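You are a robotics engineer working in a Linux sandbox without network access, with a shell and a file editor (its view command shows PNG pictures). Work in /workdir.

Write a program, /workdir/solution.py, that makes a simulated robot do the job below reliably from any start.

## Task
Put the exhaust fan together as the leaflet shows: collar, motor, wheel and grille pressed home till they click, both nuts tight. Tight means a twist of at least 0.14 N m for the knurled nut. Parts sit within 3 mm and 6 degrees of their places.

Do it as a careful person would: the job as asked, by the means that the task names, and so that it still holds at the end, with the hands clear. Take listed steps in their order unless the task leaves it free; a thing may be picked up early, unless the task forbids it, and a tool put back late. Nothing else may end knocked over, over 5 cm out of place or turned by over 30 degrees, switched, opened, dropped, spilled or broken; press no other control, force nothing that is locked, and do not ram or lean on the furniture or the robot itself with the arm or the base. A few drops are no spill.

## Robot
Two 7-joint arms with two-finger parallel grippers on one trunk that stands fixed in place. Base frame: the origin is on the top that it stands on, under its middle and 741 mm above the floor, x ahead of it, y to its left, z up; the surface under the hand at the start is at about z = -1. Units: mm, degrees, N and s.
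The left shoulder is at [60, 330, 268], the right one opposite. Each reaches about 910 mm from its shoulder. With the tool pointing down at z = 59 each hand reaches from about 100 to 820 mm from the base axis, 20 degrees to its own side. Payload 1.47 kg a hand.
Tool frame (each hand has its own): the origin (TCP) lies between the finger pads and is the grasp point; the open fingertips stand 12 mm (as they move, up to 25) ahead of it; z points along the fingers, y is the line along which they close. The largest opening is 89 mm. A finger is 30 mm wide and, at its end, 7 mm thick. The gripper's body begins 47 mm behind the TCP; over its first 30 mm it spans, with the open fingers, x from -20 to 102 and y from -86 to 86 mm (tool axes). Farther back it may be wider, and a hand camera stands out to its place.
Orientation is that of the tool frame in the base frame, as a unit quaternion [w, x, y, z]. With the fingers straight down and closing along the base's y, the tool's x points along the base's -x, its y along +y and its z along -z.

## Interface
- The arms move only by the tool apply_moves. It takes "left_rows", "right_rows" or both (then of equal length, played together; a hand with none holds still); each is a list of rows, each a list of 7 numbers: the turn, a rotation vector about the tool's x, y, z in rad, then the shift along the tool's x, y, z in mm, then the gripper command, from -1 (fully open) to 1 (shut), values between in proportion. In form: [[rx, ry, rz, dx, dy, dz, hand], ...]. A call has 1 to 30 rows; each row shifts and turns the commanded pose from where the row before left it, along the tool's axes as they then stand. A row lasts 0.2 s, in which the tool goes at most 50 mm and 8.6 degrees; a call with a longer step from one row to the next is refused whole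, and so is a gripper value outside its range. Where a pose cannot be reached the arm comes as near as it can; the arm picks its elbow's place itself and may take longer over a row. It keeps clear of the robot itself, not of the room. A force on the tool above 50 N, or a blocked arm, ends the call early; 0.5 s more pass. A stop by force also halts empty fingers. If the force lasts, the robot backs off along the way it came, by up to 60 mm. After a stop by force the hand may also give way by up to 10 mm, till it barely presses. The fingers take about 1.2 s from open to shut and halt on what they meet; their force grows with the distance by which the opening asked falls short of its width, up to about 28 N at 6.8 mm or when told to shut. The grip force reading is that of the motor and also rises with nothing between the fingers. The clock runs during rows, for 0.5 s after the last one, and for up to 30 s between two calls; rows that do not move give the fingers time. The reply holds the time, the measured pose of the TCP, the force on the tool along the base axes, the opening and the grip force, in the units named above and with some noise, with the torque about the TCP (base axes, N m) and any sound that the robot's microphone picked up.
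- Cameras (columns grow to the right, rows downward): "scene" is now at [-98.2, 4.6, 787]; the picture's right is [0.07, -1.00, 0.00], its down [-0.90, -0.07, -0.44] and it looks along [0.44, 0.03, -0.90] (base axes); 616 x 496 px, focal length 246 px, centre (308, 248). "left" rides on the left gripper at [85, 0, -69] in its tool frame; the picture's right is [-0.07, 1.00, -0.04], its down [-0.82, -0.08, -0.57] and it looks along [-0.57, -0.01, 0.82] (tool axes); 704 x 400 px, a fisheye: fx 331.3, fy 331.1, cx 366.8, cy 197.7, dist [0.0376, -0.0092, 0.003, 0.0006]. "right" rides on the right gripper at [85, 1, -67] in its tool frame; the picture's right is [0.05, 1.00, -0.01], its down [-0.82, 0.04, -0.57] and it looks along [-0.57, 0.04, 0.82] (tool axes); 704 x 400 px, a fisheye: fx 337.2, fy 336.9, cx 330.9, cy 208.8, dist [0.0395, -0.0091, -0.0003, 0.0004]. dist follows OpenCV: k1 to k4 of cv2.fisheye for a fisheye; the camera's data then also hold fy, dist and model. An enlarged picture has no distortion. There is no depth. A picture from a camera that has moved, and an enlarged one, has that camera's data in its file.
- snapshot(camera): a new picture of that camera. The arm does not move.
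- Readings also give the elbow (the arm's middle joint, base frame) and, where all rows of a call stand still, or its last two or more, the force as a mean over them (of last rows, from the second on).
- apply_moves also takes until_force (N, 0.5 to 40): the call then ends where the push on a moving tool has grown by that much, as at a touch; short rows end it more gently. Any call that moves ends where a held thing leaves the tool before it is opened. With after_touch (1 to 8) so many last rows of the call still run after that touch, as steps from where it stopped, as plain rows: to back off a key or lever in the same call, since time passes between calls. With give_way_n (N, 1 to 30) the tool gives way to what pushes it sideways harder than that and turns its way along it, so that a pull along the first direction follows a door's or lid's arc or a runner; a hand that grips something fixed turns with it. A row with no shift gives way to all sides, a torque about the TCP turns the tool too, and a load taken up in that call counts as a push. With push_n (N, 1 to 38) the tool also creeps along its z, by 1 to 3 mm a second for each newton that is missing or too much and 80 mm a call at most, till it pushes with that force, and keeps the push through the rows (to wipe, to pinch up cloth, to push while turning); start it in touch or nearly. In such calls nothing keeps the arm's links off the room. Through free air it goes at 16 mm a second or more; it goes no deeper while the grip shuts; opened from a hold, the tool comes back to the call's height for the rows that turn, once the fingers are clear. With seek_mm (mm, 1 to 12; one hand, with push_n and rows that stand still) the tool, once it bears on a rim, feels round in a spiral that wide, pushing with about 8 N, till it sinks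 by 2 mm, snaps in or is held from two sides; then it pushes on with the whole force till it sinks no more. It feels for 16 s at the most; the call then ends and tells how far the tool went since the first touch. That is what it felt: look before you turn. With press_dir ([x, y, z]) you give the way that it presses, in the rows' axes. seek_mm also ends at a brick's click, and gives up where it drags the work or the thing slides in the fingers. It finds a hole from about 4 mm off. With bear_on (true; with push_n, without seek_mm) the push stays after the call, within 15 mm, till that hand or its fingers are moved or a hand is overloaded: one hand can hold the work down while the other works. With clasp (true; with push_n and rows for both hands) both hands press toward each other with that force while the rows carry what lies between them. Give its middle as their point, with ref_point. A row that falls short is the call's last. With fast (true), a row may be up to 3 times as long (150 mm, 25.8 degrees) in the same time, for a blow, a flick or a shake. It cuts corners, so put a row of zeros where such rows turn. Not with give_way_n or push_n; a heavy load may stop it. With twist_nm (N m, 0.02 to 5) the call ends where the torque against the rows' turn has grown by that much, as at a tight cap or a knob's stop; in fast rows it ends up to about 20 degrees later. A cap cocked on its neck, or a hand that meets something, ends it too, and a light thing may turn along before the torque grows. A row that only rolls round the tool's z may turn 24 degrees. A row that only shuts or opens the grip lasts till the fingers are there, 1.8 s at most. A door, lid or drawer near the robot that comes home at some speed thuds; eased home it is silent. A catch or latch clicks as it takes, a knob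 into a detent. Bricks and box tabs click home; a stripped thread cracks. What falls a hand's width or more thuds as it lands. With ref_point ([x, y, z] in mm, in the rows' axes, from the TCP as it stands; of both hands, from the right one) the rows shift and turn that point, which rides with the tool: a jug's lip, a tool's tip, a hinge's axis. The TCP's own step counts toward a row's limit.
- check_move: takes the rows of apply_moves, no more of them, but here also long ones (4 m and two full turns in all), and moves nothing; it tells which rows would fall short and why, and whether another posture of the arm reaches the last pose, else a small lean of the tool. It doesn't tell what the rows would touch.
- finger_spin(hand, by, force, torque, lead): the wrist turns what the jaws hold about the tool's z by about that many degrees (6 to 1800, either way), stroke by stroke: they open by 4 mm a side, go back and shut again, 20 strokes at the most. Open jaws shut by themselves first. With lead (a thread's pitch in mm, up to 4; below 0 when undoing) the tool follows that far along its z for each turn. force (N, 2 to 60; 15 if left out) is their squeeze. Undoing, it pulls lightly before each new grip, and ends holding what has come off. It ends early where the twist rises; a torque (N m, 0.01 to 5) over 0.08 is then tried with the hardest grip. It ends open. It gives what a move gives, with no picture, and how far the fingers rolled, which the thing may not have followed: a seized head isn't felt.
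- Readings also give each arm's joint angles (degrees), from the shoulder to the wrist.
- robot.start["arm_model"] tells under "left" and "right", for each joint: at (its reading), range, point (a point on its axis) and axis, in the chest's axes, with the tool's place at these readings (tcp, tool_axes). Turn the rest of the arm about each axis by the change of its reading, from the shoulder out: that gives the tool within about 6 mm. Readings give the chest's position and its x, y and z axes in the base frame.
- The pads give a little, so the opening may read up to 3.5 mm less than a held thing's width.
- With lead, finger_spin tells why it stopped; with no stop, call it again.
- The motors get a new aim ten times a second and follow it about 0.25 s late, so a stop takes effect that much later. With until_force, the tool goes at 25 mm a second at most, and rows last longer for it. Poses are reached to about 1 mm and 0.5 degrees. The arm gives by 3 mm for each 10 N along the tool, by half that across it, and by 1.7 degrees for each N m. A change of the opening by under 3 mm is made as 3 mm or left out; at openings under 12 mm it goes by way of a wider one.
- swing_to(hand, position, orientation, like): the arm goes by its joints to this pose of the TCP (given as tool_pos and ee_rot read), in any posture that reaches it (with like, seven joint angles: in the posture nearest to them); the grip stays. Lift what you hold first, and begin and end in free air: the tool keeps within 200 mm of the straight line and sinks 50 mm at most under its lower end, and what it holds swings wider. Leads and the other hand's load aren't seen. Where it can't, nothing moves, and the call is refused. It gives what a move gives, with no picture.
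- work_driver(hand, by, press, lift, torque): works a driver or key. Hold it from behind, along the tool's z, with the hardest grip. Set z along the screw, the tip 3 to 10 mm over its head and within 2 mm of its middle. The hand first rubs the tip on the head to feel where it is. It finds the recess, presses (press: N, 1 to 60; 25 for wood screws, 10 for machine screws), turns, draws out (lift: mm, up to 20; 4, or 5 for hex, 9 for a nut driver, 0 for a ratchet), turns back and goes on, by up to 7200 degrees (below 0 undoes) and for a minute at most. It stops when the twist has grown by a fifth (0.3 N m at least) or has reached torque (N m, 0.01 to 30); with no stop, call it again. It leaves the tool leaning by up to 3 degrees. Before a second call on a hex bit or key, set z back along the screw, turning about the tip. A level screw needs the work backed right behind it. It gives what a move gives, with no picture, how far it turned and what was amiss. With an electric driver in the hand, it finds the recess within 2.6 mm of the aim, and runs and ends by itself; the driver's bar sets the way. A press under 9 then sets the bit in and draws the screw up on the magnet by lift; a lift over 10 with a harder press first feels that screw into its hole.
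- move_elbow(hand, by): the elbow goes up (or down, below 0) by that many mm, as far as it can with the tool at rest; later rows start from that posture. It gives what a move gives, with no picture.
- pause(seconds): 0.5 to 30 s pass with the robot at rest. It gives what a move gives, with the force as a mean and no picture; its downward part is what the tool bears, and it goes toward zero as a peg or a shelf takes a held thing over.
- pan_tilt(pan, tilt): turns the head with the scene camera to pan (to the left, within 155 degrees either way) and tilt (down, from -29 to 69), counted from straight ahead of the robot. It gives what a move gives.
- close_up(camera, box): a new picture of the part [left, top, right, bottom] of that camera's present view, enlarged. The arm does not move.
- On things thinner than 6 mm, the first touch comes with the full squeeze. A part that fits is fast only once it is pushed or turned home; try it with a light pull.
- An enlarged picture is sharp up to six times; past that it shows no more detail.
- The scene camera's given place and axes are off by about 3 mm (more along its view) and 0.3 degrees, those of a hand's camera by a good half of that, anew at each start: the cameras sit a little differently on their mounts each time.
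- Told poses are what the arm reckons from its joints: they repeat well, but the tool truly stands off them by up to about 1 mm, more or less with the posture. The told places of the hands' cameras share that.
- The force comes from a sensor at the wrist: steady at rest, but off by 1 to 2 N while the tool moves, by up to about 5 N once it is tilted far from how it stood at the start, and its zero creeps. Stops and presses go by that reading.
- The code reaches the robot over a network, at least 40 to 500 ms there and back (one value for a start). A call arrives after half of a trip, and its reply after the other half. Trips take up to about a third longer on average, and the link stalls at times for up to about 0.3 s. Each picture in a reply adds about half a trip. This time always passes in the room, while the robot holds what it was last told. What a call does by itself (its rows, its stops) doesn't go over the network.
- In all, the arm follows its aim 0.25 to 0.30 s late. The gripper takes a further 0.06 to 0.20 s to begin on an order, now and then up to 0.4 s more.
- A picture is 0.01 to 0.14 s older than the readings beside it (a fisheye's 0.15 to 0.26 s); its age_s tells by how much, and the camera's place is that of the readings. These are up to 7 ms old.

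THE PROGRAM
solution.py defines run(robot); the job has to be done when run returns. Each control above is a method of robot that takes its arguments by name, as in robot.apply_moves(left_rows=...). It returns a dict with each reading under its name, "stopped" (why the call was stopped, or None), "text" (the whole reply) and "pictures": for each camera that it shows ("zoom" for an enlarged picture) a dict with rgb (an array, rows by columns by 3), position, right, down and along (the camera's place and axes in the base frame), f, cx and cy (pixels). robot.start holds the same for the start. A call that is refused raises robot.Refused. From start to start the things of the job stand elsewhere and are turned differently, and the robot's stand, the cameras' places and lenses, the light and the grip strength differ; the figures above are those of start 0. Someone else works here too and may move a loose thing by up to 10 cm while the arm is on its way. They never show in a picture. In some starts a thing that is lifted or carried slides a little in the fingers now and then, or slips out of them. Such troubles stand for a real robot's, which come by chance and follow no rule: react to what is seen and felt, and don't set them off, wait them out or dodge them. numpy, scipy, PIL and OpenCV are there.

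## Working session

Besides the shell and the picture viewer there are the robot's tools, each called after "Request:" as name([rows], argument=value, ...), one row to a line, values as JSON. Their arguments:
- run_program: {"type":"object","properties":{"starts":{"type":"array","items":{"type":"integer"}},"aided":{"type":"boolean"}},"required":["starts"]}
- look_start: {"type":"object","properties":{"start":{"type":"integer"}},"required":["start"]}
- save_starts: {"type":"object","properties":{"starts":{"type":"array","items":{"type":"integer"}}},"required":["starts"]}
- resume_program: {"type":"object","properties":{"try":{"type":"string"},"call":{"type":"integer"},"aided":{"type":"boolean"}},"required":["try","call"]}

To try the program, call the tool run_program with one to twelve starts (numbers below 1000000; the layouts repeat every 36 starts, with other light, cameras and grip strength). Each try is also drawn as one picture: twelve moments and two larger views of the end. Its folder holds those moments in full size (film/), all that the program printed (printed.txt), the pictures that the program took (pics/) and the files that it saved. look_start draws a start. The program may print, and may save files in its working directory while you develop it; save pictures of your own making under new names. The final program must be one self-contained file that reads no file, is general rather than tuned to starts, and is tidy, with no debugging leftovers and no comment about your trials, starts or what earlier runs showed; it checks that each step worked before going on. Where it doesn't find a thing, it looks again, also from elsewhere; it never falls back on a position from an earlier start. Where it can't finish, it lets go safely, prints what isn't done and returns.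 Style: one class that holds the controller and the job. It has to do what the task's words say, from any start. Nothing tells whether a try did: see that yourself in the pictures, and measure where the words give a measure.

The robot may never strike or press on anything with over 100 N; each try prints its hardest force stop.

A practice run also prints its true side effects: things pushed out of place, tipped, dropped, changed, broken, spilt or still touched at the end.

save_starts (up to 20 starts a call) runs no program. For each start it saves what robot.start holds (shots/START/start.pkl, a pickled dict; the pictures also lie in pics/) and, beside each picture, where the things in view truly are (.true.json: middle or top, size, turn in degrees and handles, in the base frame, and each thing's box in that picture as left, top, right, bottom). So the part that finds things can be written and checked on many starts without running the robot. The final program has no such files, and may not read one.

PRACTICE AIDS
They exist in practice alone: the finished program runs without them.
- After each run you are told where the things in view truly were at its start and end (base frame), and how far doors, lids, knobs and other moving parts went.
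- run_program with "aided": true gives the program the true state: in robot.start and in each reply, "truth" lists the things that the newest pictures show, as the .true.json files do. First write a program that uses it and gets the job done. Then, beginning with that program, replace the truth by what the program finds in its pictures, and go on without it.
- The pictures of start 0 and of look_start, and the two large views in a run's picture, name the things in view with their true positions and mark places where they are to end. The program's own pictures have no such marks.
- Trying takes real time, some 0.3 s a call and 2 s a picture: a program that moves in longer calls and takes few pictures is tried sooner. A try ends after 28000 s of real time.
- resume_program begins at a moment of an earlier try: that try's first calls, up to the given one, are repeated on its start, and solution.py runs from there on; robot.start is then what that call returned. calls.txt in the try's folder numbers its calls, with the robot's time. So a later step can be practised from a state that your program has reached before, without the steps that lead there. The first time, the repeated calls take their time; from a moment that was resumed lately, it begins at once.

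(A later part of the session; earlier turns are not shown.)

Request:
run_program(starts=[180,181,182,183,184,185,186,187,188,189,190,191])

```text
start 180: the program ran to its end; ended at 956 s after 409 calls; force stops 0; side effects: none; picture: runs/059_start180/film.png
truly, at the start (base frame, mm): fan housing middle [374.0, 87.0, 49.0], turned -124.0 degrees; damper flap middle [246.0, -347.0, 47.0], turned -80.0 degrees; inlet plate middle [421.0, -155.0, 7.0], turned -79.0 degrees; duct collar middle [82.0, 196.0, 29.0], turned -52.0 degrees; fan motor middle [159.0, -36.0, 23.0], turned 144.0 degrees; blower wheel middle [249.0, -250.0, 18.0], turned -179.0 degrees; knurled nut middle [177.0, -92.0, 4.0], turned -119.0 degrees; knurled nut middle [398.0, -411.0, 4.0], turned 68.0 degrees; fan grille middle [454.0, 447.0, 23.0], turned -93.0 degrees; slotted block middle [246.0, -348.0, 13.0], turned -80.0 degrees; leaflet middle [673.0, 35.0, 128.0], turned -86.0 degrees
truly, at the end (base frame, mm): fan housing middle [374.0, 86.0, 49.0], turned -124.0 degrees; damper flap middle [311.0, -8.0, 55.0], turned -125.0 degrees; inlet plate middle [377.0, 89.0, 102.0], turned -124.0 degrees; duct collar middle [304.0, -18.0, 48.0], turned -124.0 degrees; fan motor middle [377.0, 89.0, 27.0], turned 81.0 degrees; blower wheel middle [377.0, 89.0, 57.0], turned 177.0 degrees; knurled nut middle [421.0, 155.0, 101.0], turned -85.0 degrees; knurled nut middle [332.0, 24.0, 101.0], turned 133.0 degrees; fan grille middle [377.0, 89.0, 112.0], turned 146.0 degrees
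Trying again, as the grille was not between the fingers.
The fan is assembled.

start 181: the program ran to its end; ended at 963 s after 422 calls; force stops 0; side effects: none; picture: runs/059_start181/film.png
truly, at the start (base frame, mm): fan housing middle [244.0, -39.0, 51.0], turned -122.0 degrees; damper flap middle [330.0, -383.0, 50.0], turned -68.0 degrees; inlet plate middle [484.0, -287.0, 9.0], turned -159.0 degrees; duct collar middle [289.0, -268.0, 32.0], turned 89.0 degrees; fan motor middle [478.0, 202.0, 26.0], turned 138.0 degrees; blower wheel middle [198.0, 283.0, 21.0], turned -95.0 degrees; knurled nut middle [79.0, -77.0, 6.0], turned -87.0 degrees; knurled nut middle [107.0, -228.0, 6.0], turned -110.0 degrees; fan grille middle [481.0, 425.0, 26.0], turned 81.0 degrees; leaflet middle [667.0, 47.0, 130.0], turned -81.0 degrees; slotted block middle [330.0, -384.0, 16.0], turned -68.0 degrees
truly, at the end (base frame, mm): fan housing middle [272.0, 8.0, 51.0], turned -122.0 degrees; damper flap middle [212.0, -86.0, 57.0], turned 58.0 degrees; inlet plate middle [274.0, 12.0, 104.0], turned -123.0 degrees; duct collar middle [205.0, -97.0, 51.0], turned -122.0 degrees; fan motor middle [274.0, 12.0, 30.0], turned 150.0 degrees; blower wheel middle [274.0, 12.0, 59.0], turned 143.0 degrees; fan grille middle [274.0, 12.0, 115.0], turned 58.0 degrees
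The fan is assembled.

start 182: the program ran to its end; ended at 1039 s after 461 calls; force stops 0; side effects: none; picture: runs/059_start182/film.png
truly, at the start (base frame, mm): fan housing middle [237.0, 80.0, 49.0], turned -93.0 degrees; damper flap middle [252.0, -325.0, 47.0], turned -115.0 degrees; inlet plate middle [397.0, -397.0, 7.0], turned 167.0 degrees; duct collar middle [366.0, -149.0, 29.0], turned -97.0 degrees; fan motor middle [118.0, 237.0, 23.0], turned -177.0 degrees; blower wheel middle [208.0, 370.0, 18.0], turned 9.0 degrees; knurled nut middle [173.0, -140.0, 4.0], turned 47.0 degrees; knurled nut middle [34.0, 105.0, 4.0], turned -13.0 degrees; fan grille middle [405.0, 329.0, 23.0], turned -81.0 degrees; leaflet middle [606.0, -18.0, 128.0], turned -89.0 degrees; slotted block middle [252.0, -326.0, 13.0], turned -115.0 degrees
truly, at the end (base frame, mm): fan housing middle [235.0, 34.0, 49.0], turned -93.0 degrees; damper flap middle [228.0, -78.0, 54.0], turned -93.0 degrees; inlet plate middle [235.0, 39.0, 102.0], turned 87.0 degrees; duct collar middle [229.0, -91.0, 48.0], turned -93.0 degrees; fan motor middle [235.0, 38.0, 27.0], turned -76.0 degrees; blower wheel middle [235.0, 38.0, 56.0], turned -57.0 degrees; knurled nut middle [239.0, 117.0, 101.0], turned -155.0 degrees; knurled nut middle [231.0, -41.0, 101.0], turned -172.0 degrees; fan grille middle [235.0, 38.0, 112.0], turned -93.0 degrees
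Trying again, as the fingers did not get to the motor.
The fan is assembled.

start 183: the program ran to its end; ended at 999 s after 424 calls; force stops 0; side effects: none; picture: runs/059_start183/film.png
truly, at the start (base frame, mm): fan housing middle [174.0, 97.0, 52.0], turned 80.0 degrees; damper flap middle [255.0, -284.0, 51.0], turned -72.0 degrees; inlet plate middle [527.0, -207.0, 10.0], turned 128.0 degrees; duct collar middle [55.0, 473.0, 33.0], turned 68.0 degrees; fan motor middle [311.0, 338.0, 27.0], turned -50.0 degrees; blower wheel middle [171.0, -142.0, 22.0], turned 170.0 degrees; knurled nut middle [348.0, 57.0, 7.0], turned 5.0 degrees; knurled nut middle [399.0, 190.0, 7.0], turned 48.0 degrees; fan grille middle [288.0, 566.0, 27.0], turned 75.0 degrees; leaflet middle [609.0, 242.0, 131.0], turned -87.0 degrees
truly, at the end (base frame, mm): fan housing middle [205.0, 91.0, 52.0], turned 81.0 degrees; damper flap middle [221.0, 201.0, 58.0], turned -99.0 degrees; inlet plate middle [204.0, 87.0, 105.0], turned 81.0 degrees; duct collar middle [224.0, 214.0, 52.0], turned 81.0 degrees; fan motor middle [204.0, 86.0, 31.0], turned -73.0 degrees; knurled nut middle [192.0, 8.0, 104.0], turned -54.0 degrees; knurled nut middle [216.0, 164.0, 104.0], turned 71.0 degrees; fan grille middle [204.0, 86.0, 116.0], turned -9.0 degrees
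The fan is assembled.

start 184: the program ran to its end; ended at 1087 s after 422 calls; force stops 0; side effects: none; picture: runs/059_start184/film.png
truly, at the start (base frame, mm): fan housing middle [271.0, 55.0, 52.0], turned 6.0 degrees; damper flap middle [221.0, -374.0, 51.0], turned -84.0 degrees; inlet plate middle [466.0, -188.0, 10.0], turned 10.0 degrees; duct collar middle [66.0, 201.0, 33.0], turned 119.0 degrees; fan motor middle [494.0, 152.0, 27.0], turned 75.0 degrees; blower wheel middle [512.0, 15.0, 22.0], turned -109.0 degrees; knurled nut middle [255.0, -258.0, 7.0], turned 152.0 degrees; knurled nut middle [277.0, -97.0, 7.0], turned -126.0 degrees; fan grille middle [336.0, 322.0, 27.0], turned -91.0 degrees; leaflet middle [686.0, 57.0, 131.0], turned -85.0 degrees; slotted block middle [221.0, -376.0, 17.0], turned -84.0 degrees
truly, at the end (base frame, mm): fan housing middle [273.0, 54.0, 52.0], turned 7.0 degrees; damper flap middle [385.0, 67.0, 58.0], turned 6.0 degrees; inlet plate middle [269.0, 52.0, 105.0], turned 7.0 degrees; duct collar middle [397.0, 68.0, 52.0], turned 7.0 degrees; fan motor middle [269.0, 53.0, 31.0], turned 36.0 degrees; blower wheel middle [269.0, 53.0, 60.0], turned -115.0 degrees; knurled nut middle [190.0, 44.0, 104.0], turned 179.0 degrees; knurled nut middle [347.0, 62.0, 104.0], turned -86.0 degrees; fan grille middle [269.0, 53.0, 116.0], turned -173.0 degrees
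Trying again, as the nut 2 was not between the fingers.
The fan is assembled.

start 185: the program ran to its end; ended at 985 s after 430 calls; force stops 0; side effects: none; picture: runs/059_start185/film.png
truly, at the start (base frame, mm): fan housing middle [364.0, 34.0, 45.0], turned 178.0 degrees; damper flap middle [235.0, -312.0, 43.0], turned -88.0 degrees; inlet plate middle [427.0, -253.0, 3.0], turned -90.0 degrees; duct collar middle [320.0, 482.0, 25.0], turned 72.0 degrees; fan motor middle [241.0, 225.0, 19.0], turned -109.0 degrees; blower wheel middle [204.0, -105.0, 14.0], turned 126.0 degrees; knurled nut middle [145.0, -246.0, 0.0], turned 14.0 degrees; knurled nut middle [159.0, 17.0, 0.0], turned 24.0 degrees; fan grille middle [458.0, 253.0, 19.0], turned -108.0 degrees; slotted block middle [235.0, -313.0, 9.0], turned -88.0 degrees; leaflet middle [652.0, -15.0, 124.0], turned -93.0 degrees
truly, at the end (base frame, mm): fan housing middle [365.0, 34.0, 45.0], turned 178.0 degrees; damper flap middle [252.0, 39.0, 50.0], turned 179.0 degrees; inlet plate middle [370.0, 35.0, 98.0], turned -2.0 degrees; duct collar middle [239.0, 38.0, 44.0], turned 179.0 degrees; fan motor middle [369.0, 34.0, 23.0], turned 159.0 degrees; blower wheel middle [369.0, 34.0, 52.0], turned -161.0 degrees; knurled nut middle [290.0, 37.0, 97.0], turned 24.0 degrees; knurled nut middle [448.0, 32.0, 97.0], turned 119.0 degrees; fan grille middle [369.0, 34.0, 108.0], turned 178.0 degrees
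Trying again, as the nut 2 was not between the fingers.
The fan is assembled.

start 186: the program ran to its end; ended at 1102 s after 426 calls; force stops 0; side effects: none; picture: runs/059_start186/film.png
truly, at the start (base frame, mm): fan housing middle [275.0, -98.0, 50.0], turned -89.0 degrees; damper flap middle [213.0, -586.0, 49.0], turned -110.0 degrees; inlet plate middle [486.0, -493.0, 8.0], turned -109.0 degrees; duct collar middle [447.0, -190.0, 31.0], turned -11.0 degrees; fan motor middle [67.0, -117.0, 25.0], turned -40.0 degrees; blower wheel middle [-43.0, 170.0, 20.0], turned 11.0 degrees; knurled nut middle [44.0, -189.0, 5.0], turned 22.0 degrees; knurled nut middle [372.0, -333.0, 5.0], turned -177.0 degrees; fan grille middle [295.0, 183.0, 25.0], turned 92.0 degrees; leaflet middle [614.0, -133.0, 129.0], turned -81.0 degrees; slotted block middle [213.0, -587.0, 15.0], turned -110.0 degrees
truly, at the end (base frame, mm): fan housing middle [276.0, -99.0, 50.0], turned -89.0 degrees; damper flap middle [278.0, -211.0, 56.0], turned -88.0 degrees; inlet plate middle [277.0, -94.0, 103.0], turned -89.0 degrees; duct collar middle [278.0, -224.0, 50.0], turned -89.0 degrees; knurled nut middle [275.0, -16.0, 102.0], turned -121.0 degrees; fan grille middle [276.0, -95.0, 114.0], turned 1.0 degrees
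The fan is assembled.

start 187: the program ran to its end; ended at 1017 s after 441 calls; force stops 0; side effects: none; picture: runs/059_start187/film.png
truly, at the start (base frame, mm): fan housing middle [553.0, 114.0, 49.0], turned 0.0 degrees; damper flap middle [136.0, 215.0, 48.0], turned -152.0 degrees; inlet plate middle [234.0, -91.0, 7.0], turned 174.0 degrees; duct collar middle [289.0, 242.0, 30.0], turned 117.0 degrees; fan motor middle [656.0, -57.0, 24.0], turned 11.0 degrees; blower wheel middle [801.0, 205.0, 19.0], turned 117.0 degrees; knurled nut middle [399.0, 276.0, 4.0], turned 110.0 degrees; knurled nut middle [510.0, 246.0, 4.0], turned 52.0 degrees; fan grille middle [874.0, -10.0, 24.0], turned 84.0 degrees; leaflet middle [569.0, -272.0, 128.0], turned -174.0 degrees; slotted block middle [135.0, 215.0, 14.0], turned -152.0 degrees
truly, at the end (base frame, mm): fan housing middle [555.0, 115.0, 49.0], turned 0.0 degrees; damper flap middle [668.0, 113.0, 55.0], turned 0.0 degrees; inlet plate middle [551.0, 115.0, 102.0], turned 180.0 degrees; duct collar middle [680.0, 114.0, 49.0], turned 0.0 degrees; fan motor middle [550.0, 115.0, 28.0], turned 71.0 degrees; blower wheel middle [550.0, 115.0, 57.0], turned 102.0 degrees; knurled nut middle [629.0, 114.0, 101.0], turned 163.0 degrees; knurled nut middle [471.0, 116.0, 101.0], turned -73.0 degrees; fan grille middle [550.0, 115.0, 113.0], turned 180.0 degrees
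Trying again, as the collar is no longer where it was.
The fan is assembled.

start 188: the program ran to its end; ended at 1042 s after 442 calls; force stops 0; side effects: none; picture: runs/059_start188/film.png
truly, at the start (base frame, mm): fan housing middle [346.0, 180.0, 45.0], turned -98.0 degrees; damper flap middle [163.0, -163.0, 43.0], turned -88.0 degrees; inlet plate middle [454.0, -140.0, 3.0], turned 64.0 degrees; duct collar middle [158.0, -25.0, 25.0], turned -147.0 degrees; fan motor middle [246.0, 341.0, 19.0], turned -76.0 degrees; blower wheel middle [164.0, 616.0, 14.0], turned -139.0 degrees; knurled nut middle [205.0, 127.0, 0.0], turned 95.0 degrees; knurled nut middle [157.0, 193.0, 0.0], turned -119.0 degrees; fan grille middle [430.0, 452.0, 19.0], turned 178.0 degrees; leaflet middle [668.0, 183.0, 124.0], turned -94.0 degrees; slotted block middle [163.0, -164.0, 9.0], turned -88.0 degrees
truly, at the end (base frame, mm): fan housing middle [347.0, 180.0, 45.0], turned -98.0 degrees; damper flap middle [331.0, 69.0, 51.0], turned 82.0 degrees; inlet plate middle [348.0, 185.0, 98.0], turned 82.0 degrees; duct collar middle [329.0, 56.0, 44.0], turned -98.0 degrees; fan motor middle [347.0, 185.0, 23.0], turned -145.0 degrees; blower wheel middle [347.0, 185.0, 53.0], turned 17.0 degrees; knurled nut middle [359.0, 263.0, 97.0], turned 67.0 degrees; knurled nut middle [336.0, 106.0, 97.0], turned -3.0 degrees; fan grille middle [347.0, 185.0, 109.0], turned 172.0 degrees
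Trying again, as the fingers did not get to the wheel.
Trying again, as the wheel is no longer where it was.
The fan is assembled.

start 189: the program ran to its end; ended at 1505 s after 906 calls; force stops 0; side effects: none; picture: runs/059_start189/film.png
truly, at the start (base frame, mm): fan housing middle [373.0, -155.0, 52.0], turned 97.0 degrees; damper flap middle [193.0, -461.0, 50.0], turned -100.0 degrees; inlet plate middle [445.0, -374.0, 10.0], turned -76.0 degrees; duct collar middle [256.0, 228.0, 32.0], turned 21.0 degrees; fan motor middle [178.0, 86.0, 26.0], turned -125.0 degrees; blower wheel middle [170.0, -191.0, 21.0], turned 58.0 degrees; knurled nut middle [257.0, -372.0, 7.0], turned -161.0 degrees; knurled nut middle [111.0, 43.0, 7.0], turned -85.0 degrees; fan grille middle [534.0, 211.0, 26.0], turned 80.0 degrees; slotted block middle [192.0, -462.0, 16.0], turned -100.0 degrees; leaflet middle [643.0, -141.0, 131.0], turned -87.0 degrees
truly, at the end (base frame, mm): fan housing middle [373.0, -156.0, 52.0], turned 97.0 degrees; damper flap middle [93.0, -548.0, 2.0], turned 32.0 degrees; inlet plate middle [445.0, -374.0, 10.0], turned -76.0 degrees; duct collar middle [358.0, -31.0, 51.0], turned 97.0 degrees; fan motor middle [178.0, 86.0, 26.0], turned -125.0 degrees; blower wheel middle [170.0, -191.0, 21.0], turned 58.0 degrees; knurled nut middle [257.0, -372.0, 7.0], turned -161.0 degrees; knurled nut middle [111.0, 43.0, 7.0], turned -85.0 degrees; fan grille middle [534.0, 211.0, 26.0], turned 80.0 degrees
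Trying again, as the collar is no longer where it was.
Trying again, as the flap slipped out of the fingers.
Trying again, as the flap was not found.
Trying again, as the flap was not found.
Trying again, as the flap was not found.
Trying again, as the flap was not found.
Trying again, as the flap lay where no hand could get at it.
Stopped, as the flap could not be fitted. Not done: flap, motor, wheel, plate, nut 1, nut 2, grille.

start 190: the program ran to its end; ended at 1026 s after 428 calls; force stops 0; side effects: none; picture: runs/059_start190/film.png
truly, at the start (base frame, mm): fan housing middle [180.0, 54.0, 49.0], turned 91.0 degrees; damper flap middle [309.0, -299.0, 48.0], turned -119.0 degrees; inlet plate middle [489.0, -353.0, 7.0], turned 174.0 degrees; duct collar middle [94.0, -195.0, 30.0], turned 95.0 degrees; fan motor middle [420.0, 137.0, 24.0], turned -165.0 degrees; blower wheel middle [268.0, 304.0, 19.0], turned -81.0 degrees; knurled nut middle [319.0, -158.0, 4.0], turned 65.0 degrees; knurled nut middle [224.0, -179.0, 4.0], turned 58.0 degrees; fan grille middle [476.0, 306.0, 24.0], turned -2.0 degrees; slotted block middle [309.0, -300.0, 14.0], turned -119.0 degrees; leaflet middle [685.0, 2.0, 128.0], turned -96.0 degrees
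truly, at the end (base frame, mm): fan housing middle [180.0, 54.0, 49.0], turned 92.0 degrees; damper flap middle [175.0, 167.0, 55.0], turned -88.0 degrees; inlet plate middle [180.0, 51.0, 102.0], turned 92.0 degrees; duct collar middle [175.0, 180.0, 49.0], turned 92.0 degrees; fan motor middle [180.0, 50.0, 28.0], turned -132.0 degrees; blower wheel middle [180.0, 50.0, 57.0], turned -154.0 degrees; knurled nut middle [177.0, 129.0, 101.0], turned 83.0 degrees; knurled nut middle [183.0, -29.0, 101.0], turned 34.0 degrees; fan grille middle [180.0, 50.0, 113.0], turned 2.0 degrees
Trying again, as the grille slipped out of the fingers.
The fan is assembled.

start 191: the program ran to its end; ended at 1326 s after 531 calls; force stops 0; side effects: none; picture: runs/059_start191/film.png
truly, at the start (base frame, mm): fan housing middle [263.0, 16.0, 50.0], turned 119.0 degrees; damper flap middle [268.0, -437.0, 48.0], turned -108.0 degrees; inlet plate middle [365.0, -249.0, 8.0], turned 80.0 degrees; duct collar middle [145.0, -196.0, 30.0], turned 65.0 degrees; fan motor middle [125.0, 220.0, 24.0], turned 138.0 degrees; blower wheel middle [215.0, 426.0, 19.0], turned 26.0 degrees; knurled nut middle [173.0, -304.0, 5.0], turned -17.0 degrees; knurled nut middle [410.0, -90.0, 5.0], turned 28.0 degrees; fan grille middle [503.0, 367.0, 24.0], turned 47.0 degrees; leaflet middle [653.0, -40.0, 129.0], turned -87.0 degrees; slotted block middle [267.0, -438.0, 14.0], turned -108.0 degrees
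truly, at the end (base frame, mm): fan housing middle [260.0, 12.0, 50.0], turned 118.0 degrees; damper flap middle [208.0, 112.0, 55.0], turned -62.0 degrees; inlet plate middle [261.0, 9.0, 103.0], turned 118.0 degrees; duct collar middle [202.0, 123.0, 49.0], turned 118.0 degrees; fan motor middle [262.0, 8.0, 28.0], turned 136.0 degrees; blower wheel middle [262.0, 8.0, 57.0], turned 23.0 degrees; knurled nut middle [299.0, -61.0, 102.0], turned 3.0 degrees; fan grille middle [262.0, 8.0, 113.0], turned 28.0 degrees
Trying again, as the fingers did not get to the nut 1.
Trying again, as the nut 2 is no longer where it was.
The fan is assembled.
```

```bash
cd /workdir && ./lg 059_start189 400 | grep -v "cpu" | tail -70 | cut -c1-220
```

```text
 search flap 0.16/1.00 [ 179.4 -457.35 53.99] d
 search flap 0.00/0.00 [360.19 -42.99 13.6 ] d
 search flap 0.14/0.82 [363.56 -42.87 19.78] d
 search flap 0.00/0.00 [360.19 -42.99 13.6 ] d
 TROUBLE the flap was not found
== state 855 flap_5
 search flap 0.00/0.00 [ 193.55 -459.51 5.28] d
 search flap 0.49/0.98 [ 198.16 -462.71 5.28] d
 search flap 0.35/1.00 [ 121.22 -507.51 -2.72] d
 search flap 0.30/1.00 [ 127.19 -519.8 -2.72] d
 search flap 0.44/1.00 [ 106.42 -505.72 -2.72] d
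 search flap 0.00/0.00 [360.19 -42.99 13.6 ] d
 search flap 0.29/1.00 [ 206.5 -467.66 88.06] d
 search flap 0.15/1.00 [ 237.31 -418.25 31.7 ] d
 search flap 0.17/1.00 [ 231.29 -434.1 83.14] d
 search flap 0.09/1.00 [ 290.54 -492.93 58.92] d
 search flap 0.10/1.00 [ 262.49 -527.65 69.98] d
 search flap 0.16/1.00 [ 267.88 -448.13 83.76] d
 search flap 0.00/0.00 [360.19 -42.99 13.6 ] d
 search flap 0.20/1.00 [ 198.03 -508.67 34.14] d
 search flap 0.18/1.00 [ 226.68 -491.63 119.56] d
 search flap 0.18/1.00 [ 160.75 -503.15 92.02] d
 search flap 0.21/1.00 [ 199.74 -509.13 37.57] d
 search flap 0.19/1.00 [ 192.91 -501.39 3.39] d
 search flap 0.18/1.00 [ 203.04 -460.31 24.53] d
 search flap 0.15/1.00 [ 226.76 -468.57 95.17] d
 search flap 0.16/1.00 [ 237.98 -475.44 56.09] d
 search flap 0.15/1.00 [ 175.86 -442.95 33.42] d
 search flap 0.20/1.00 [ 203.55 -503.9 16.75] d
 search flap 0.14/1.00 [ 190.35 -480.18 43.12] d
 search flap 0.10/1.00 [ 229.4 -470.34 56.54] d
 search flap 0.17/1.00 [ 166.33 -440.92 97.86] d
 search flap 0.11/1.00 [ 250.85 -462.56 52.17] d
 search flap 0.16/1.00 [ 177.74 -466.71 25.99] d
 search flap 0.00/0.00 [360.19 -42.99 13.6 ] d
 search flap 0.22/1.00 [ 220.62 -401.41 114.91] d
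 search flap 0.24/1.00 [ 242.36 -451.38 1.36] d
 search flap 0.25/1.00 [ 204.28 -496.76 67.92] d
 search flap 0.19/1.00 [ 262.05 -435.26 113.34] d
 search flap 0.21/1.00 [ 274.64 -438.02 53.99] d
 search flap 0.20/1.00 [ 188.76 -453.72 51.88] d
 search flap 0.19/1.00 [ 165.86 -424.74 70.96] d
 search flap 0.22/1.00 [ 264.7 -436.76 116.53] d
 search flap 0.16/1.00 [ 275.76 -484.79 63.66] d
 search flap 0.17/1.00 [ 167.54 -427.67 25.52] d
 search flap 0.13/1.00 [ 184.54 -477.14 81.24] d
 search flap 0.26/1.00 [ 232.94 -434.72 16.52] d
 search flap 0.14/1.00 [ 201.71 -482.22 61.71] d
 search flap 0.14/1.00 [ 269.74 -497.25 44.83] d
 search flap 0.11/1.00 [ 239.99 -433.1 59.63] d
 search flap 0.20/1.00 [ 246.04 -459.67 29.63] d
 search flap 0.00/0.00 [360.19 -42.99 13.6 ] d
 search flap 0.68/1.00 [ 80.03 -505.51 76.13] d
 search flap 0.43/1.00 [ 134.39 -515.07 76.14] d
 search flap 0.25/1.00 [ 66.14 -494.31 34.4 ] d
 search flap 0.19/1.00 [ 236.3 -501.91 109.76] d
 search flap 0.19/1.00 [ 174.43 -493.59 87.81] d
 search flap 0.22/1.00 [ 207.74 -411.92 31.57] d
 search flap 0.21/1.00 [ 239. -491.5 43.62] d
 search flap 0.05/1.00 [ 188.84 -421.77 74.5 ] d
 search flap 0.14/1.00 [ 135.76 -480.8 105.41] d
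 search flap 0.20/1.00 [ 215.63 -479.63 30.05] d
 search flap 0.16/1.00 [ 171.77 -478.46 117.34] d
 search flap 0.18/1.00 [ 225.85 -414.84 28.96] d
 search flap 0.21/1.00 [ 257.94 -486.7 48.22] d
 search flap 0.21/1.00 [ 197.66 -485.78 59.36] d
 search flap 0.18/1.00 [ 230.35 -415.49 32.82] d
 search flap 0.12/1.00 [ 237.42 -450.32 37.47] d
903 1497.5 apply r [102.8,-507.4,123.4] F[-0.3,-0.7,1.5] w0.0/22.3 uf3 TOUCH
 TROUBLE the flap lay where no hand could get at it
```

```bash
cd /workdir && sed -n 325,530p src/e_job.py
```

```text
        return self.view(camera, reply['pictures']['zoom'])

    def pixels(self, camera, points):
        eye = self.tool(camera) @ self.mounts[camera] if camera in HANDS else camera_pose(self.lenses[camera])
        return lens_pixels(self.lenses[camera], apply(inverse(eye), points))

    def look(self, camera, *names, margin=20):
        """An enlarged view of the things, taken once the arm has settled."""
        self.call('pause', seconds=0.5)
        pixels = self.pixels(camera, np.concatenate([apply(self.poses[n], self.shape(n).skin) for n in names]))
        if camera in HANDS:
            middle = np.array([self.lenses[camera]['cx'], self.lenses[camera]['cy']])
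            pixels = np.clip(pixels, middle - [235, 200], middle + [235, 130])
        return self.zoom(camera, pixels.min(0) - margin, pixels.max(0) + margin)

    def wide_view(self, hand):
        self.call('pause', seconds=0.5)
        middle = self.lenses[hand]['cx']
        return self.zoom(hand, (middle - 200, 0), (middle + 200, 380))

    def scene_views(self, pan):
        """Enlarged views of all of the mat that the head sees in that direction."""
        if pan != self.pan:
            self.call('pan_tilt', pan=pan, tilt=62)
            self.call('pause', seconds=0.5)
            self.pan, self.lenses['scene'] = pan, self.call('snapshot', camera='scene')['pictures']['scene']
        shown = mat_points(self.view('scene', self.lenses['scene']))
        if not len(shown):
            return []
        self.mat = cv2.convexHull(np.r_[self.mat, shown])[:, 0]
        pixels = self.pixels('scene', np.concatenate([np.c_[shown, np.full(len(shown), z)] for z in (0, 100)]))
        low, tile = pixels.min(0), np.ptp(pixels, axis=0) / (3, 2)
        return [self.zoom('scene', low + tile * at - 3, low + tile * at + tile + 3) for at in np.ndindex(3, 2)]

    def visit(self, point, distance=130):
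        """Brings a hand's camera over the point, and tells which hand that is."""
        best = self.best_hand([shift(*point) @ turn('z', yaw) @ turn('y', 180 + tilt) @ shift(0.4 * distance - 50, 0, -distance)
                               for yaw in range(0, 360, 30) for tilt in (0, -25, 25, -50, 50)], FULL_OPENING)
        self.travel(best.hand, best.tool, then=best.tool)
        return best.hand

    def outlooks(self):
        """Groups of views of the mat, each from one place; the later ones are taken only if they are asked for."""
        behind = 'housing' in self.poses and self.poses['housing'][0, 3] < -50
        if not behind:
            yield self.scene_views(0)
        if not len(self.mat) or self.mat[:, 0].min() < -250:
            yield self.scene_views(155)
        if behind:
            yield self.scene_views(0)
        for hand in HANDS:
            yield [self.wide_view(hand)]

    def gap(self, name, pose):
        """How far a thing at that pose would be from the table and all else; negative where there is no room for it."""
        part = shape_of(name)
        taken = [apply(at, shape_of(known).middle) for known, at in self.poses.items() if known not in ('housing', 'block')]
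        taken += [apply(self.poses['housing'], place + shape_of(known).middle)
                  for known, place in self.fitted.items() if 'housing' in self.poses and shape_of(known) is part]
        skin, stands = apply(pose, part.skin)[None], self.stands() + self.obstacles(*THINGS)
        if any(norm(apply(pose, part.middle) - middle) < 18 for middle in taken) or clearance(stands, skin)[0] < -12:
            return -np.inf
        return min(clearance(self.things('leaflet'), skin)[0], skin[..., 2].min() - self.table)

    def guesses(self, name, views):
        """Poses at which the views may show the thing lying on the mat."""
        part = self.shape(name)
        if name == 'flap' and 'block' in self.poses:
            yield raised(self.poses['block'], 8)
        corners = cv2.boxPoints(cv2.minAreaRect(self.mat))
        plan = make_plan(views, self.table, corners.min(0) - 150, corners.max(0) + 150)
        for known, pose in self.poses.items():
            blank_out(plan, apply(pose, self.shape(known).skin))
        for rest in part.rests if name in self.last_seen else [part.rests[name in ('collar', 'leaflet', 'flap')]]:
            poses = (pose for pose in likely_poses(part, rest, plan) if self.inside_mat(apply(pose, part.middle)) > -20
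                     and self.gap(name, pose) > -9 and colour_share(part, pose, views) > 0.45)
            if name == 'leaflet':
                yield from (pose for pose in poses if unit(plan.eye - pose[:3, 3]) @ pose[:3, 2] > 0.3)
            yield from itertools.islice(poses, 4)

    def search(self, name, outlooks):
        """Looks for a thing on the mat, from one place after another till it is sure; gives its best match."""
        part, others, best = self.shape(name), self.things(), SimpleNamespace(merit=0.0)
        spread = (16, 5, 3, 1, SURE, 2) if name == 'leaflet' else flat(4, 4)
        for views in filter(None, outlooks if len(self.mat) else ()):
            for pose in self.guesses(name, views):
                found = fit(part, pose, views, spread, others, shift(*apply(pose, part.middle)) @ turn('z', heading(pose[:3, 0])))
                if name in LOOKALIKES:
                    found = fit(part, self.right_way_round(name, found.pose, views), views, flat(2, 2), others)
                self.note('search', name, found)
                best = max(best, changed(found, merit=found.score * min(1, 0.5 + found.seen)), key=merit)
                if best.merit > 0.66:
                    return best
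        return best

    def leftover(self, view):
        return unexplained(view, [(self.shape(name), pose) for name, pose in self.poses.items()])

    def tumbled_guesses(self, name, views, spot, reach):
        """Poses of any turn, around the spot, at which the views may show the part; each with a frame that faces the eye."""
        part, found, given = shape_of(name), [], np.zeros((0, 3, 3))
        grid = self.mat_spots(part.radius / 9)
        for view in map(self.leftover, views):
            for height in (45,) if view.pose[2, 3] > 600 else (15, 60, 105):
                found += tumbled_poses(name, view, grid[norm(grid - spot) < reach] + height * UP)
        for _, pose, frame in sorted(found, key=lambda entry: -entry[0])[:5000]:
            marks = apply(pose, part.middle + part.radius * np.array([(0, 0, 0), (0, 0, 1), (part.repeat == 360, 0, 0)]))
            if (norm(marks - given).max(1) > 0.3 * part.radius + 10).all():
                given = np.r_[given, [marks]]
                if self.gap(name, pose) > -24 and colour_share(part, pose, views) > 0.45:
                    yield pose, frame

    def match_closely(self, name, views, spot):
        """The best match for a part that may lie anyhow around the spot, in a hand's views from two sides."""
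        part, others, best = shape_of(name), self.things(), SimpleNamespace(merit=0.0)
        rest = [self.leftover(view) for view in views]
        seated = [(raised(self.seating(name, self.last_seen[name]).pose, 2), None)] if name in self.last_seen else []
        for pose, frame in itertools.chain(seated, itertools.islice(self.tumbled_guesses(name, views, spot, 230), 120)):
            found = fit(part, pose, rest, (3, 3, 12, 7, 7, 5), others, frame)
            if found.score > 0.3:
                again = fit(part, found.pose, views if self.seating(name, found.pose).guided else rest, (2, 2, 4, 6, 6, 4), others)
                found = max(found, again, key=lambda entry: entry.score)
            if -5 < self.gap(name, found.pose) < 9:
                self.note('search', name, found)
                found.merit = found.score * min(1, 0.5 + found.seen, 0.25 + colour_share(part, found.pose, views, others))
                best = max(best, found, key=merit)
            if best.merit > 0.72:
                break
        return best

    def search_closely(self, name, spots):
        """Looks for a part around one spot after another; gives its best match."""
        visited, best = [], SimpleNamespace(merit=0.0)
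        while spots and best.merit < max(0.66 - 0.02 * len(visited), 0.5):
            spot = np.array([*spots.pop(0)[:2], self.table + 40])
            if all(norm(spot - before) > 90 for before in visited):
                visited.append(spot)
                with contextlib.suppress(RuntimeError):
                    views = [self.wide_view(self.visit(spot + (0, 55 * s, 0), 300)) for s in SIDES]
                    best = max(best, self.match_closely(name, views, spot), key=merit)
                if best.merit > 0.42:
                    spots.insert(0, apply(best.pose, shape_of(name).middle))
        return best

    def mat_spots(self, spacing):
        frame, *halves = self.mat_frame()
        ticks = [np.arange(spacing / 2 - half, half, spacing) for half in halves]
        return apply(frame, np.stack(np.meshgrid(*ticks, [self.table]), -1).reshape(-1, 3))

    def rounds(self, view, start):
        """Spots all over the mat: first those that are hidden in the view and near the start."""
        spots = self.mat_spots(30) + 10 * UP
        spots = spots[clearance(self.obstacles() + self.stands(), spots[:, None]) > 5]
        costs = norm(spots - start) + 500 * in_sight(spots, view.pose[:3, 3], self.things() + view.robot)
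        return spread_out(spots, costs + 3 * np.maximum(0, 100 - self.inside_mat(spots)), 190)

    def find(self, name, views, outlooks, needed):
        """Finds a thing: from afar and, if it is a part that is needed now and that leaves doubt, from close by."""
        best, middle, lost = self.search(name, outlooks), shape_of(name).middle, name in self.last_seen
        spots = [apply(self.last_seen[name], middle)] if lost else []
        if best.merit > 0.4:
            spots.append(apply(best.pose, middle))
        refuted = len(spots) == 2 and norm(spots[0] - spots[1]) < 20
        if needed and name in SEATS and (refuted or best.merit < (0.66 if lost else 0.5)):
            start = spots[0] if lost else self.poses['housing'][:3, 3]
            glimpses = itertools.islice(self.tumbled_guesses(name, views, start, 1200), 8 * lost)
            best = self.search_closely(name, [*spots, *(frame[:3, 3] for _, frame in glimpses), *self.rounds(views[0], start)])
        if best.merit > (0.62 if name == 'leaflet' else 0.45):
            self.poses[name] = best.pose
        elif needed:
            raise RuntimeError(f'the {name} was not found')

    def right_way_round(self, name, pose, views):
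        """The pose, turned so that the housing's outlet, the collar's tab or a nut's plain band is where it shows."""
        if name.startswith('nut') and ribbing(pose, 2.3, views) > ribbing(pose, 14.7, views):
            return pose @ shift(z=17) @ turn('x', 180)
        twins = [pose @ twin for twin in LOOKALIKES.get(name, ())]
        return max([pose, *twins], key=lambda twin: 10 * (twin is pose)
                   + (len(twins) and evidence(self.shape(name), twin, views, self.things(name))))

    def confirm(self, name, views):
        """Forgets the place of a thing if the views show that it is not there."""
        found = fit(self.shape(name), self.poses[name], views, flat(5, 2), self.things(name))
        if found.seen > 0.5 and found.score < 0.42:
            self.note('search', name, found)
            self.forget(name)
        elif found.seen > 0.5 and name not in self.measured:
            self.poses[name] = found.pose

    def survey(self, *needed):
        """Checks that the things still lie where they were and finds the others; the housing first, as it hides some."""
        self.park(*HANDS)
        loose = [name for name in THINGS[1:] if name not in self.fitted and not (self.load and self.load.name == name)]
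        first, *outlooks = itertools.tee(self.outlooks(), len(THINGS) + 1)
        views = next(first)
        for names in (THINGS[:1], loose):
            for name in [name for name in names if name in self.poses]:
                self.confirm(name, views)
            for name in sorted(names, key=lambda name: name in needed):
                if name not in self.poses:
                    self.find(name, views, outlooks.pop(), name in needed)

    def measure(self, name, view, *guesses, enough=0.7):
        """Learns the exact place of a thing from a hand's view."""
        found = best_fit(self.shape(name), guesses, [view], self.things(name), enough=enough)
        self.note('measure', name, found, view)
```

```bash
cd /workdir && ./lg 059_start189 2000 | grep -v "cpu" | grep -v "search flap 0\.[0-3]" | grep -v "^[0-9]* [0-9.]* \(close_up\|pause\|snapshot\)" | sed -n '1,400p' | grep "TROUBLE\|search\|state\|measure\|slip\|nudge" | cut -c1-200 | tail -60; ls runs/059_start189 | head -20; ls runs/059_start189/film
```

```text
 search collar 0.65/1.00 [210.12 209.83 -5.01] d
 search collar 0.65/1.00 [210.14 209.82 -5.01] d
 search collar 0.15/1.00 [67.02 90.53 -5. ] d
 search collar 0.11/0.59 [-128.91 -52.91 -5. ] d
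 search collar 0.20/0.56 [-25.77 -96.8 -5. ] d
 search collar 0.19/0.56 [-25.44 -97.27 -5. ] d
 search collar 0.21/0.54 [114.92 20.19 -5. ] d
 measure housing 0.77/0.92 [ 374.52 -158.83 -1.75] d [ 4.23 -0.31 3.22 -0.03 -0.07 -0.15] o001_housing.jpg
 measure collar 0.15/1.00 [203.49 202.51 2.83] d [ 4.56 4.33 -8.28 1.92 5.39 5.03] o002_collar.jpg
 TROUBLE the collar is no longer where it was
== state 28 collar_1
 search collar 0.16/1.00 [ 668.63 -728.2 -1.76] d
 search collar 0.36/0.99 [184.53 104.96 76.25] d
 search collar 0.10/1.00 [ 51.67 -254.96 37.25] d
 search collar 0.15/1.00 [ 578.93 -642.72 76.25] d
 search collar 0.76/1.00 [215.89 114.6 -1.74] d
 measure collar 0.76/1.00 [217.17 117.47 -1.81] d [-0.07 -2.23 2.21 -0.22 0.02 0.01] o003_collar.jpg
 measure collar 0.78/1.00 [258.6 217.89 -1.77] d [ 0.9 -0.13 -0.02 0.02 0.01 0.34] o005_collar.jpg
 measure housing 0.73/0.63 [ 374.64 -159.74 -2.6 ] d [-0.91 -0. -0.85 -0.01 0.01 0.29] o007_housing.jpg
 measure housing 0.74/0.69 [ 374.26 -159.87 -2.71] d [-0.09 0.39 -0.1 0.02 0.01 -0.02] o009_housing.jpg
 measure collar 0.77/0.88 [362.62 -65.11 1.84] d [-0.09 -0.36 0.04 -0.05 -0.01 0.11] o010_collar.jpg
 measure housing 0.76/0.67 [ 374.18 -160.01 -2.91] d [-0.13 0.1 -0.2 -0.01 0.01 0.06] o011_housing.jpg
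 measure housing 0.75/0.66 [ 374.24 -159.84 -2.72] d [ 0.16 -0.09 0.19 0.01 -0.01 -0.06] o012_housing.jpg
 measure collar 0.69/0.88 [363.08 -64.82 0.43] d [ 0.14 -0.43 -0.32 -0.1 -0.16 0.01] o013_collar.jpg
== state 90 flap_0
 measure flap 0.76/0.95 [ 192.95 -460.13 5.28] d [-2.48 -0.51 -0. 0. 0.01 -0.58] o014_flap.jpg
 RAISED in swing_to the flap slipped out of the fingers 235.6 [ 347.5 -526.6 239.7] stopped (right hand): the held thing left the tool; the commanded pose is now the measured one
 TROUBLE the flap slipped out of the fingers
== state 107 flap_1
 search nut 2 0.34/0.53 [ 251.35 -361.76 -2.72] d [-6.63 7.4 -0. -0. 0. -0. ]
 search nut 2 0.11/1.00 [643.72 521.09 -2.72] d
 search nut 2 0.12/1.00 [643.19 523. -2.72] d
 search nut 2 0.12/1.00 [643.75 521.21 14.28] d
 search nut 2 0.29/1.00 [443.44 510.81 -2.72] d
 search nut 2 0.30/1.00 [ 11.82 483.93 -2.72] d
 search nut 2 0.28/1.00 [443.44 510.81 14.28] d
 search nut 2 0.30/1.00 [ 11.28 495.66 14.28] d
 search nut 2 0.81/1.00 [ 258.46 -369.59 -2.72] d
 search flap 0.53/1.00 [ 198.23 -462.48 5.28] d
 search flap 0.43/1.00 [ 103.95 -505.19 -2.72] d
 TROUBLE the flap was not found
== state 303 flap_2
 search flap 0.49/0.99 [ 199.44 -463.01 5.28] d
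 search flap 0.43/1.00 [ 108.94 -505.92 -2.72] d
 search flap 0.44/1.00 [ 100.27 -505.34 -2.72] d
 TROUBLE the flap was not found
== state 487 flap_3
 search flap 0.47/0.99 [ 198.37 -462.56 5.28] d
 search flap 0.43/1.00 [ 104. -505.26 -2.72] d
 TROUBLE the flap was not found
== state 671 flap_4
 search flap 0.50/0.99 [ 198.23 -462.51 5.28] d
 search flap 0.43/1.00 [ 101.78 -504.95 -2.72] d
 TROUBLE the flap was not found
== state 855 flap_5
 search flap 0.49/0.98 [ 198.16 -462.71 5.28] d
 search flap 0.44/1.00 [ 106.42 -505.72 -2.72] d
 search flap 0.68/1.00 [ 80.03 -505.51 76.13] d
 search flap 0.43/1.00 [ 134.39 -515.07 76.14] d
 TROUBLE the flap lay where no hand could get at it
calls.txt
film
film.png
log.txt
o001_housing.jpg
o002_collar.jpg
o003_collar.jpg
o004_collar.jpg
o005_collar.jpg
o006_collar.jpg
o007_housing.jpg
o008_collar.jpg
o009_housing.jpg
o010_collar.jpg
o011_housing.jpg
o012_housing.jpg
o013_collar.jpg
o014_flap.jpg
pics
printed.txt
00_0s.png
01_78s.png
02_141s.png
03_183s.png
04_266s.png
05_376s.png
06_521s.png
07_713s.png
08_979s.png
09_1149s.png
10_1346s.png
11_1505s.png
```

```bash
cd /workdir && ls runs/059_start189/ ; tail -30 runs/059_start189/printed.txt | cut -c1-300; ls runs/059_start189/pics | wc -l; ./lg 059_start189 2000 | grep -v cpu | awk '/state 107/,/state 303/' | grep -v "search flap 0\.[0-2]" | cut -c1-150 | head -90
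```

```text
calls.txt
film
film.png
log.txt
o001_housing.jpg
o002_collar.jpg
o003_collar.jpg
o004_collar.jpg
o005_collar.jpg
o006_collar.jpg
o007_housing.jpg
o008_collar.jpg
o009_housing.jpg
o010_collar.jpg
o011_housing.jpg
o012_housing.jpg
o013_collar.jpg
o014_flap.jpg
pics
printed.txt
solution.py
state_008_collar_0.pkl
state_028_collar_1.pkl
state_090_flap_0.pkl
state_107_flap_1.pkl
state_303_flap_2.pkl
state_487_flap_3.pkl
state_671_flap_4.pkl
state_855_flap_5.pkl
Trying again, as the collar is no longer where it was.
Trying again, as the flap slipped out of the fingers.
Trying again, as the flap was not found.
Trying again, as the flap was not found.
Trying again, as the flap was not found.
Trying again, as the flap was not found.
Trying again, as the flap lay where no hand could get at it.
Stopped, as the flap could not be fitted. Not done: flap, motor, wheel, plate, nut 1, nut 2, grille.
572
== state 107 flap_1
 search nut 2 0.34/0.53 [ 251.35 -361.76 -2.72] d [-6.63 7.4 -0. -0. 0. -0. ]
 search nut 2 0.11/1.00 [643.72 521.09 -2.72] d
 search nut 2 0.12/1.00 [643.19 523. -2.72] d
 search nut 2 0.12/1.00 [643.75 521.21 14.28] d
 search nut 2 0.29/1.00 [443.44 510.81 -2.72] d
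 search nut 2 0.30/1.00 [ 11.82 483.93 -2.72] d
 search nut 2 0.28/1.00 [443.44 510.81 14.28] d
 search nut 2 0.30/1.00 [ 11.28 495.66 14.28] d
 search nut 2 0.81/1.00 [ 258.46 -369.59 -2.72] d
 search flap 0.53/1.00 [ 198.23 -462.48 5.28] d
 search flap 0.33/1.00 [ 122.72 -507.57 -2.72] d
 search flap 0.30/1.00 [ 127.92 -519.56 -2.72] d
 search flap 0.43/1.00 [ 103.95 -505.19 -2.72] d
 search flap 0.31/0.94 [ 194.6 -491.06 -1.22] d
 search flap 0.30/1.00 [ 196.7 -464.26 72.98] d
 search flap 0.38/1.00 [ 93.83 -507.28 18.61] d
 TROUBLE the flap was not found
== state 303 flap_2
```

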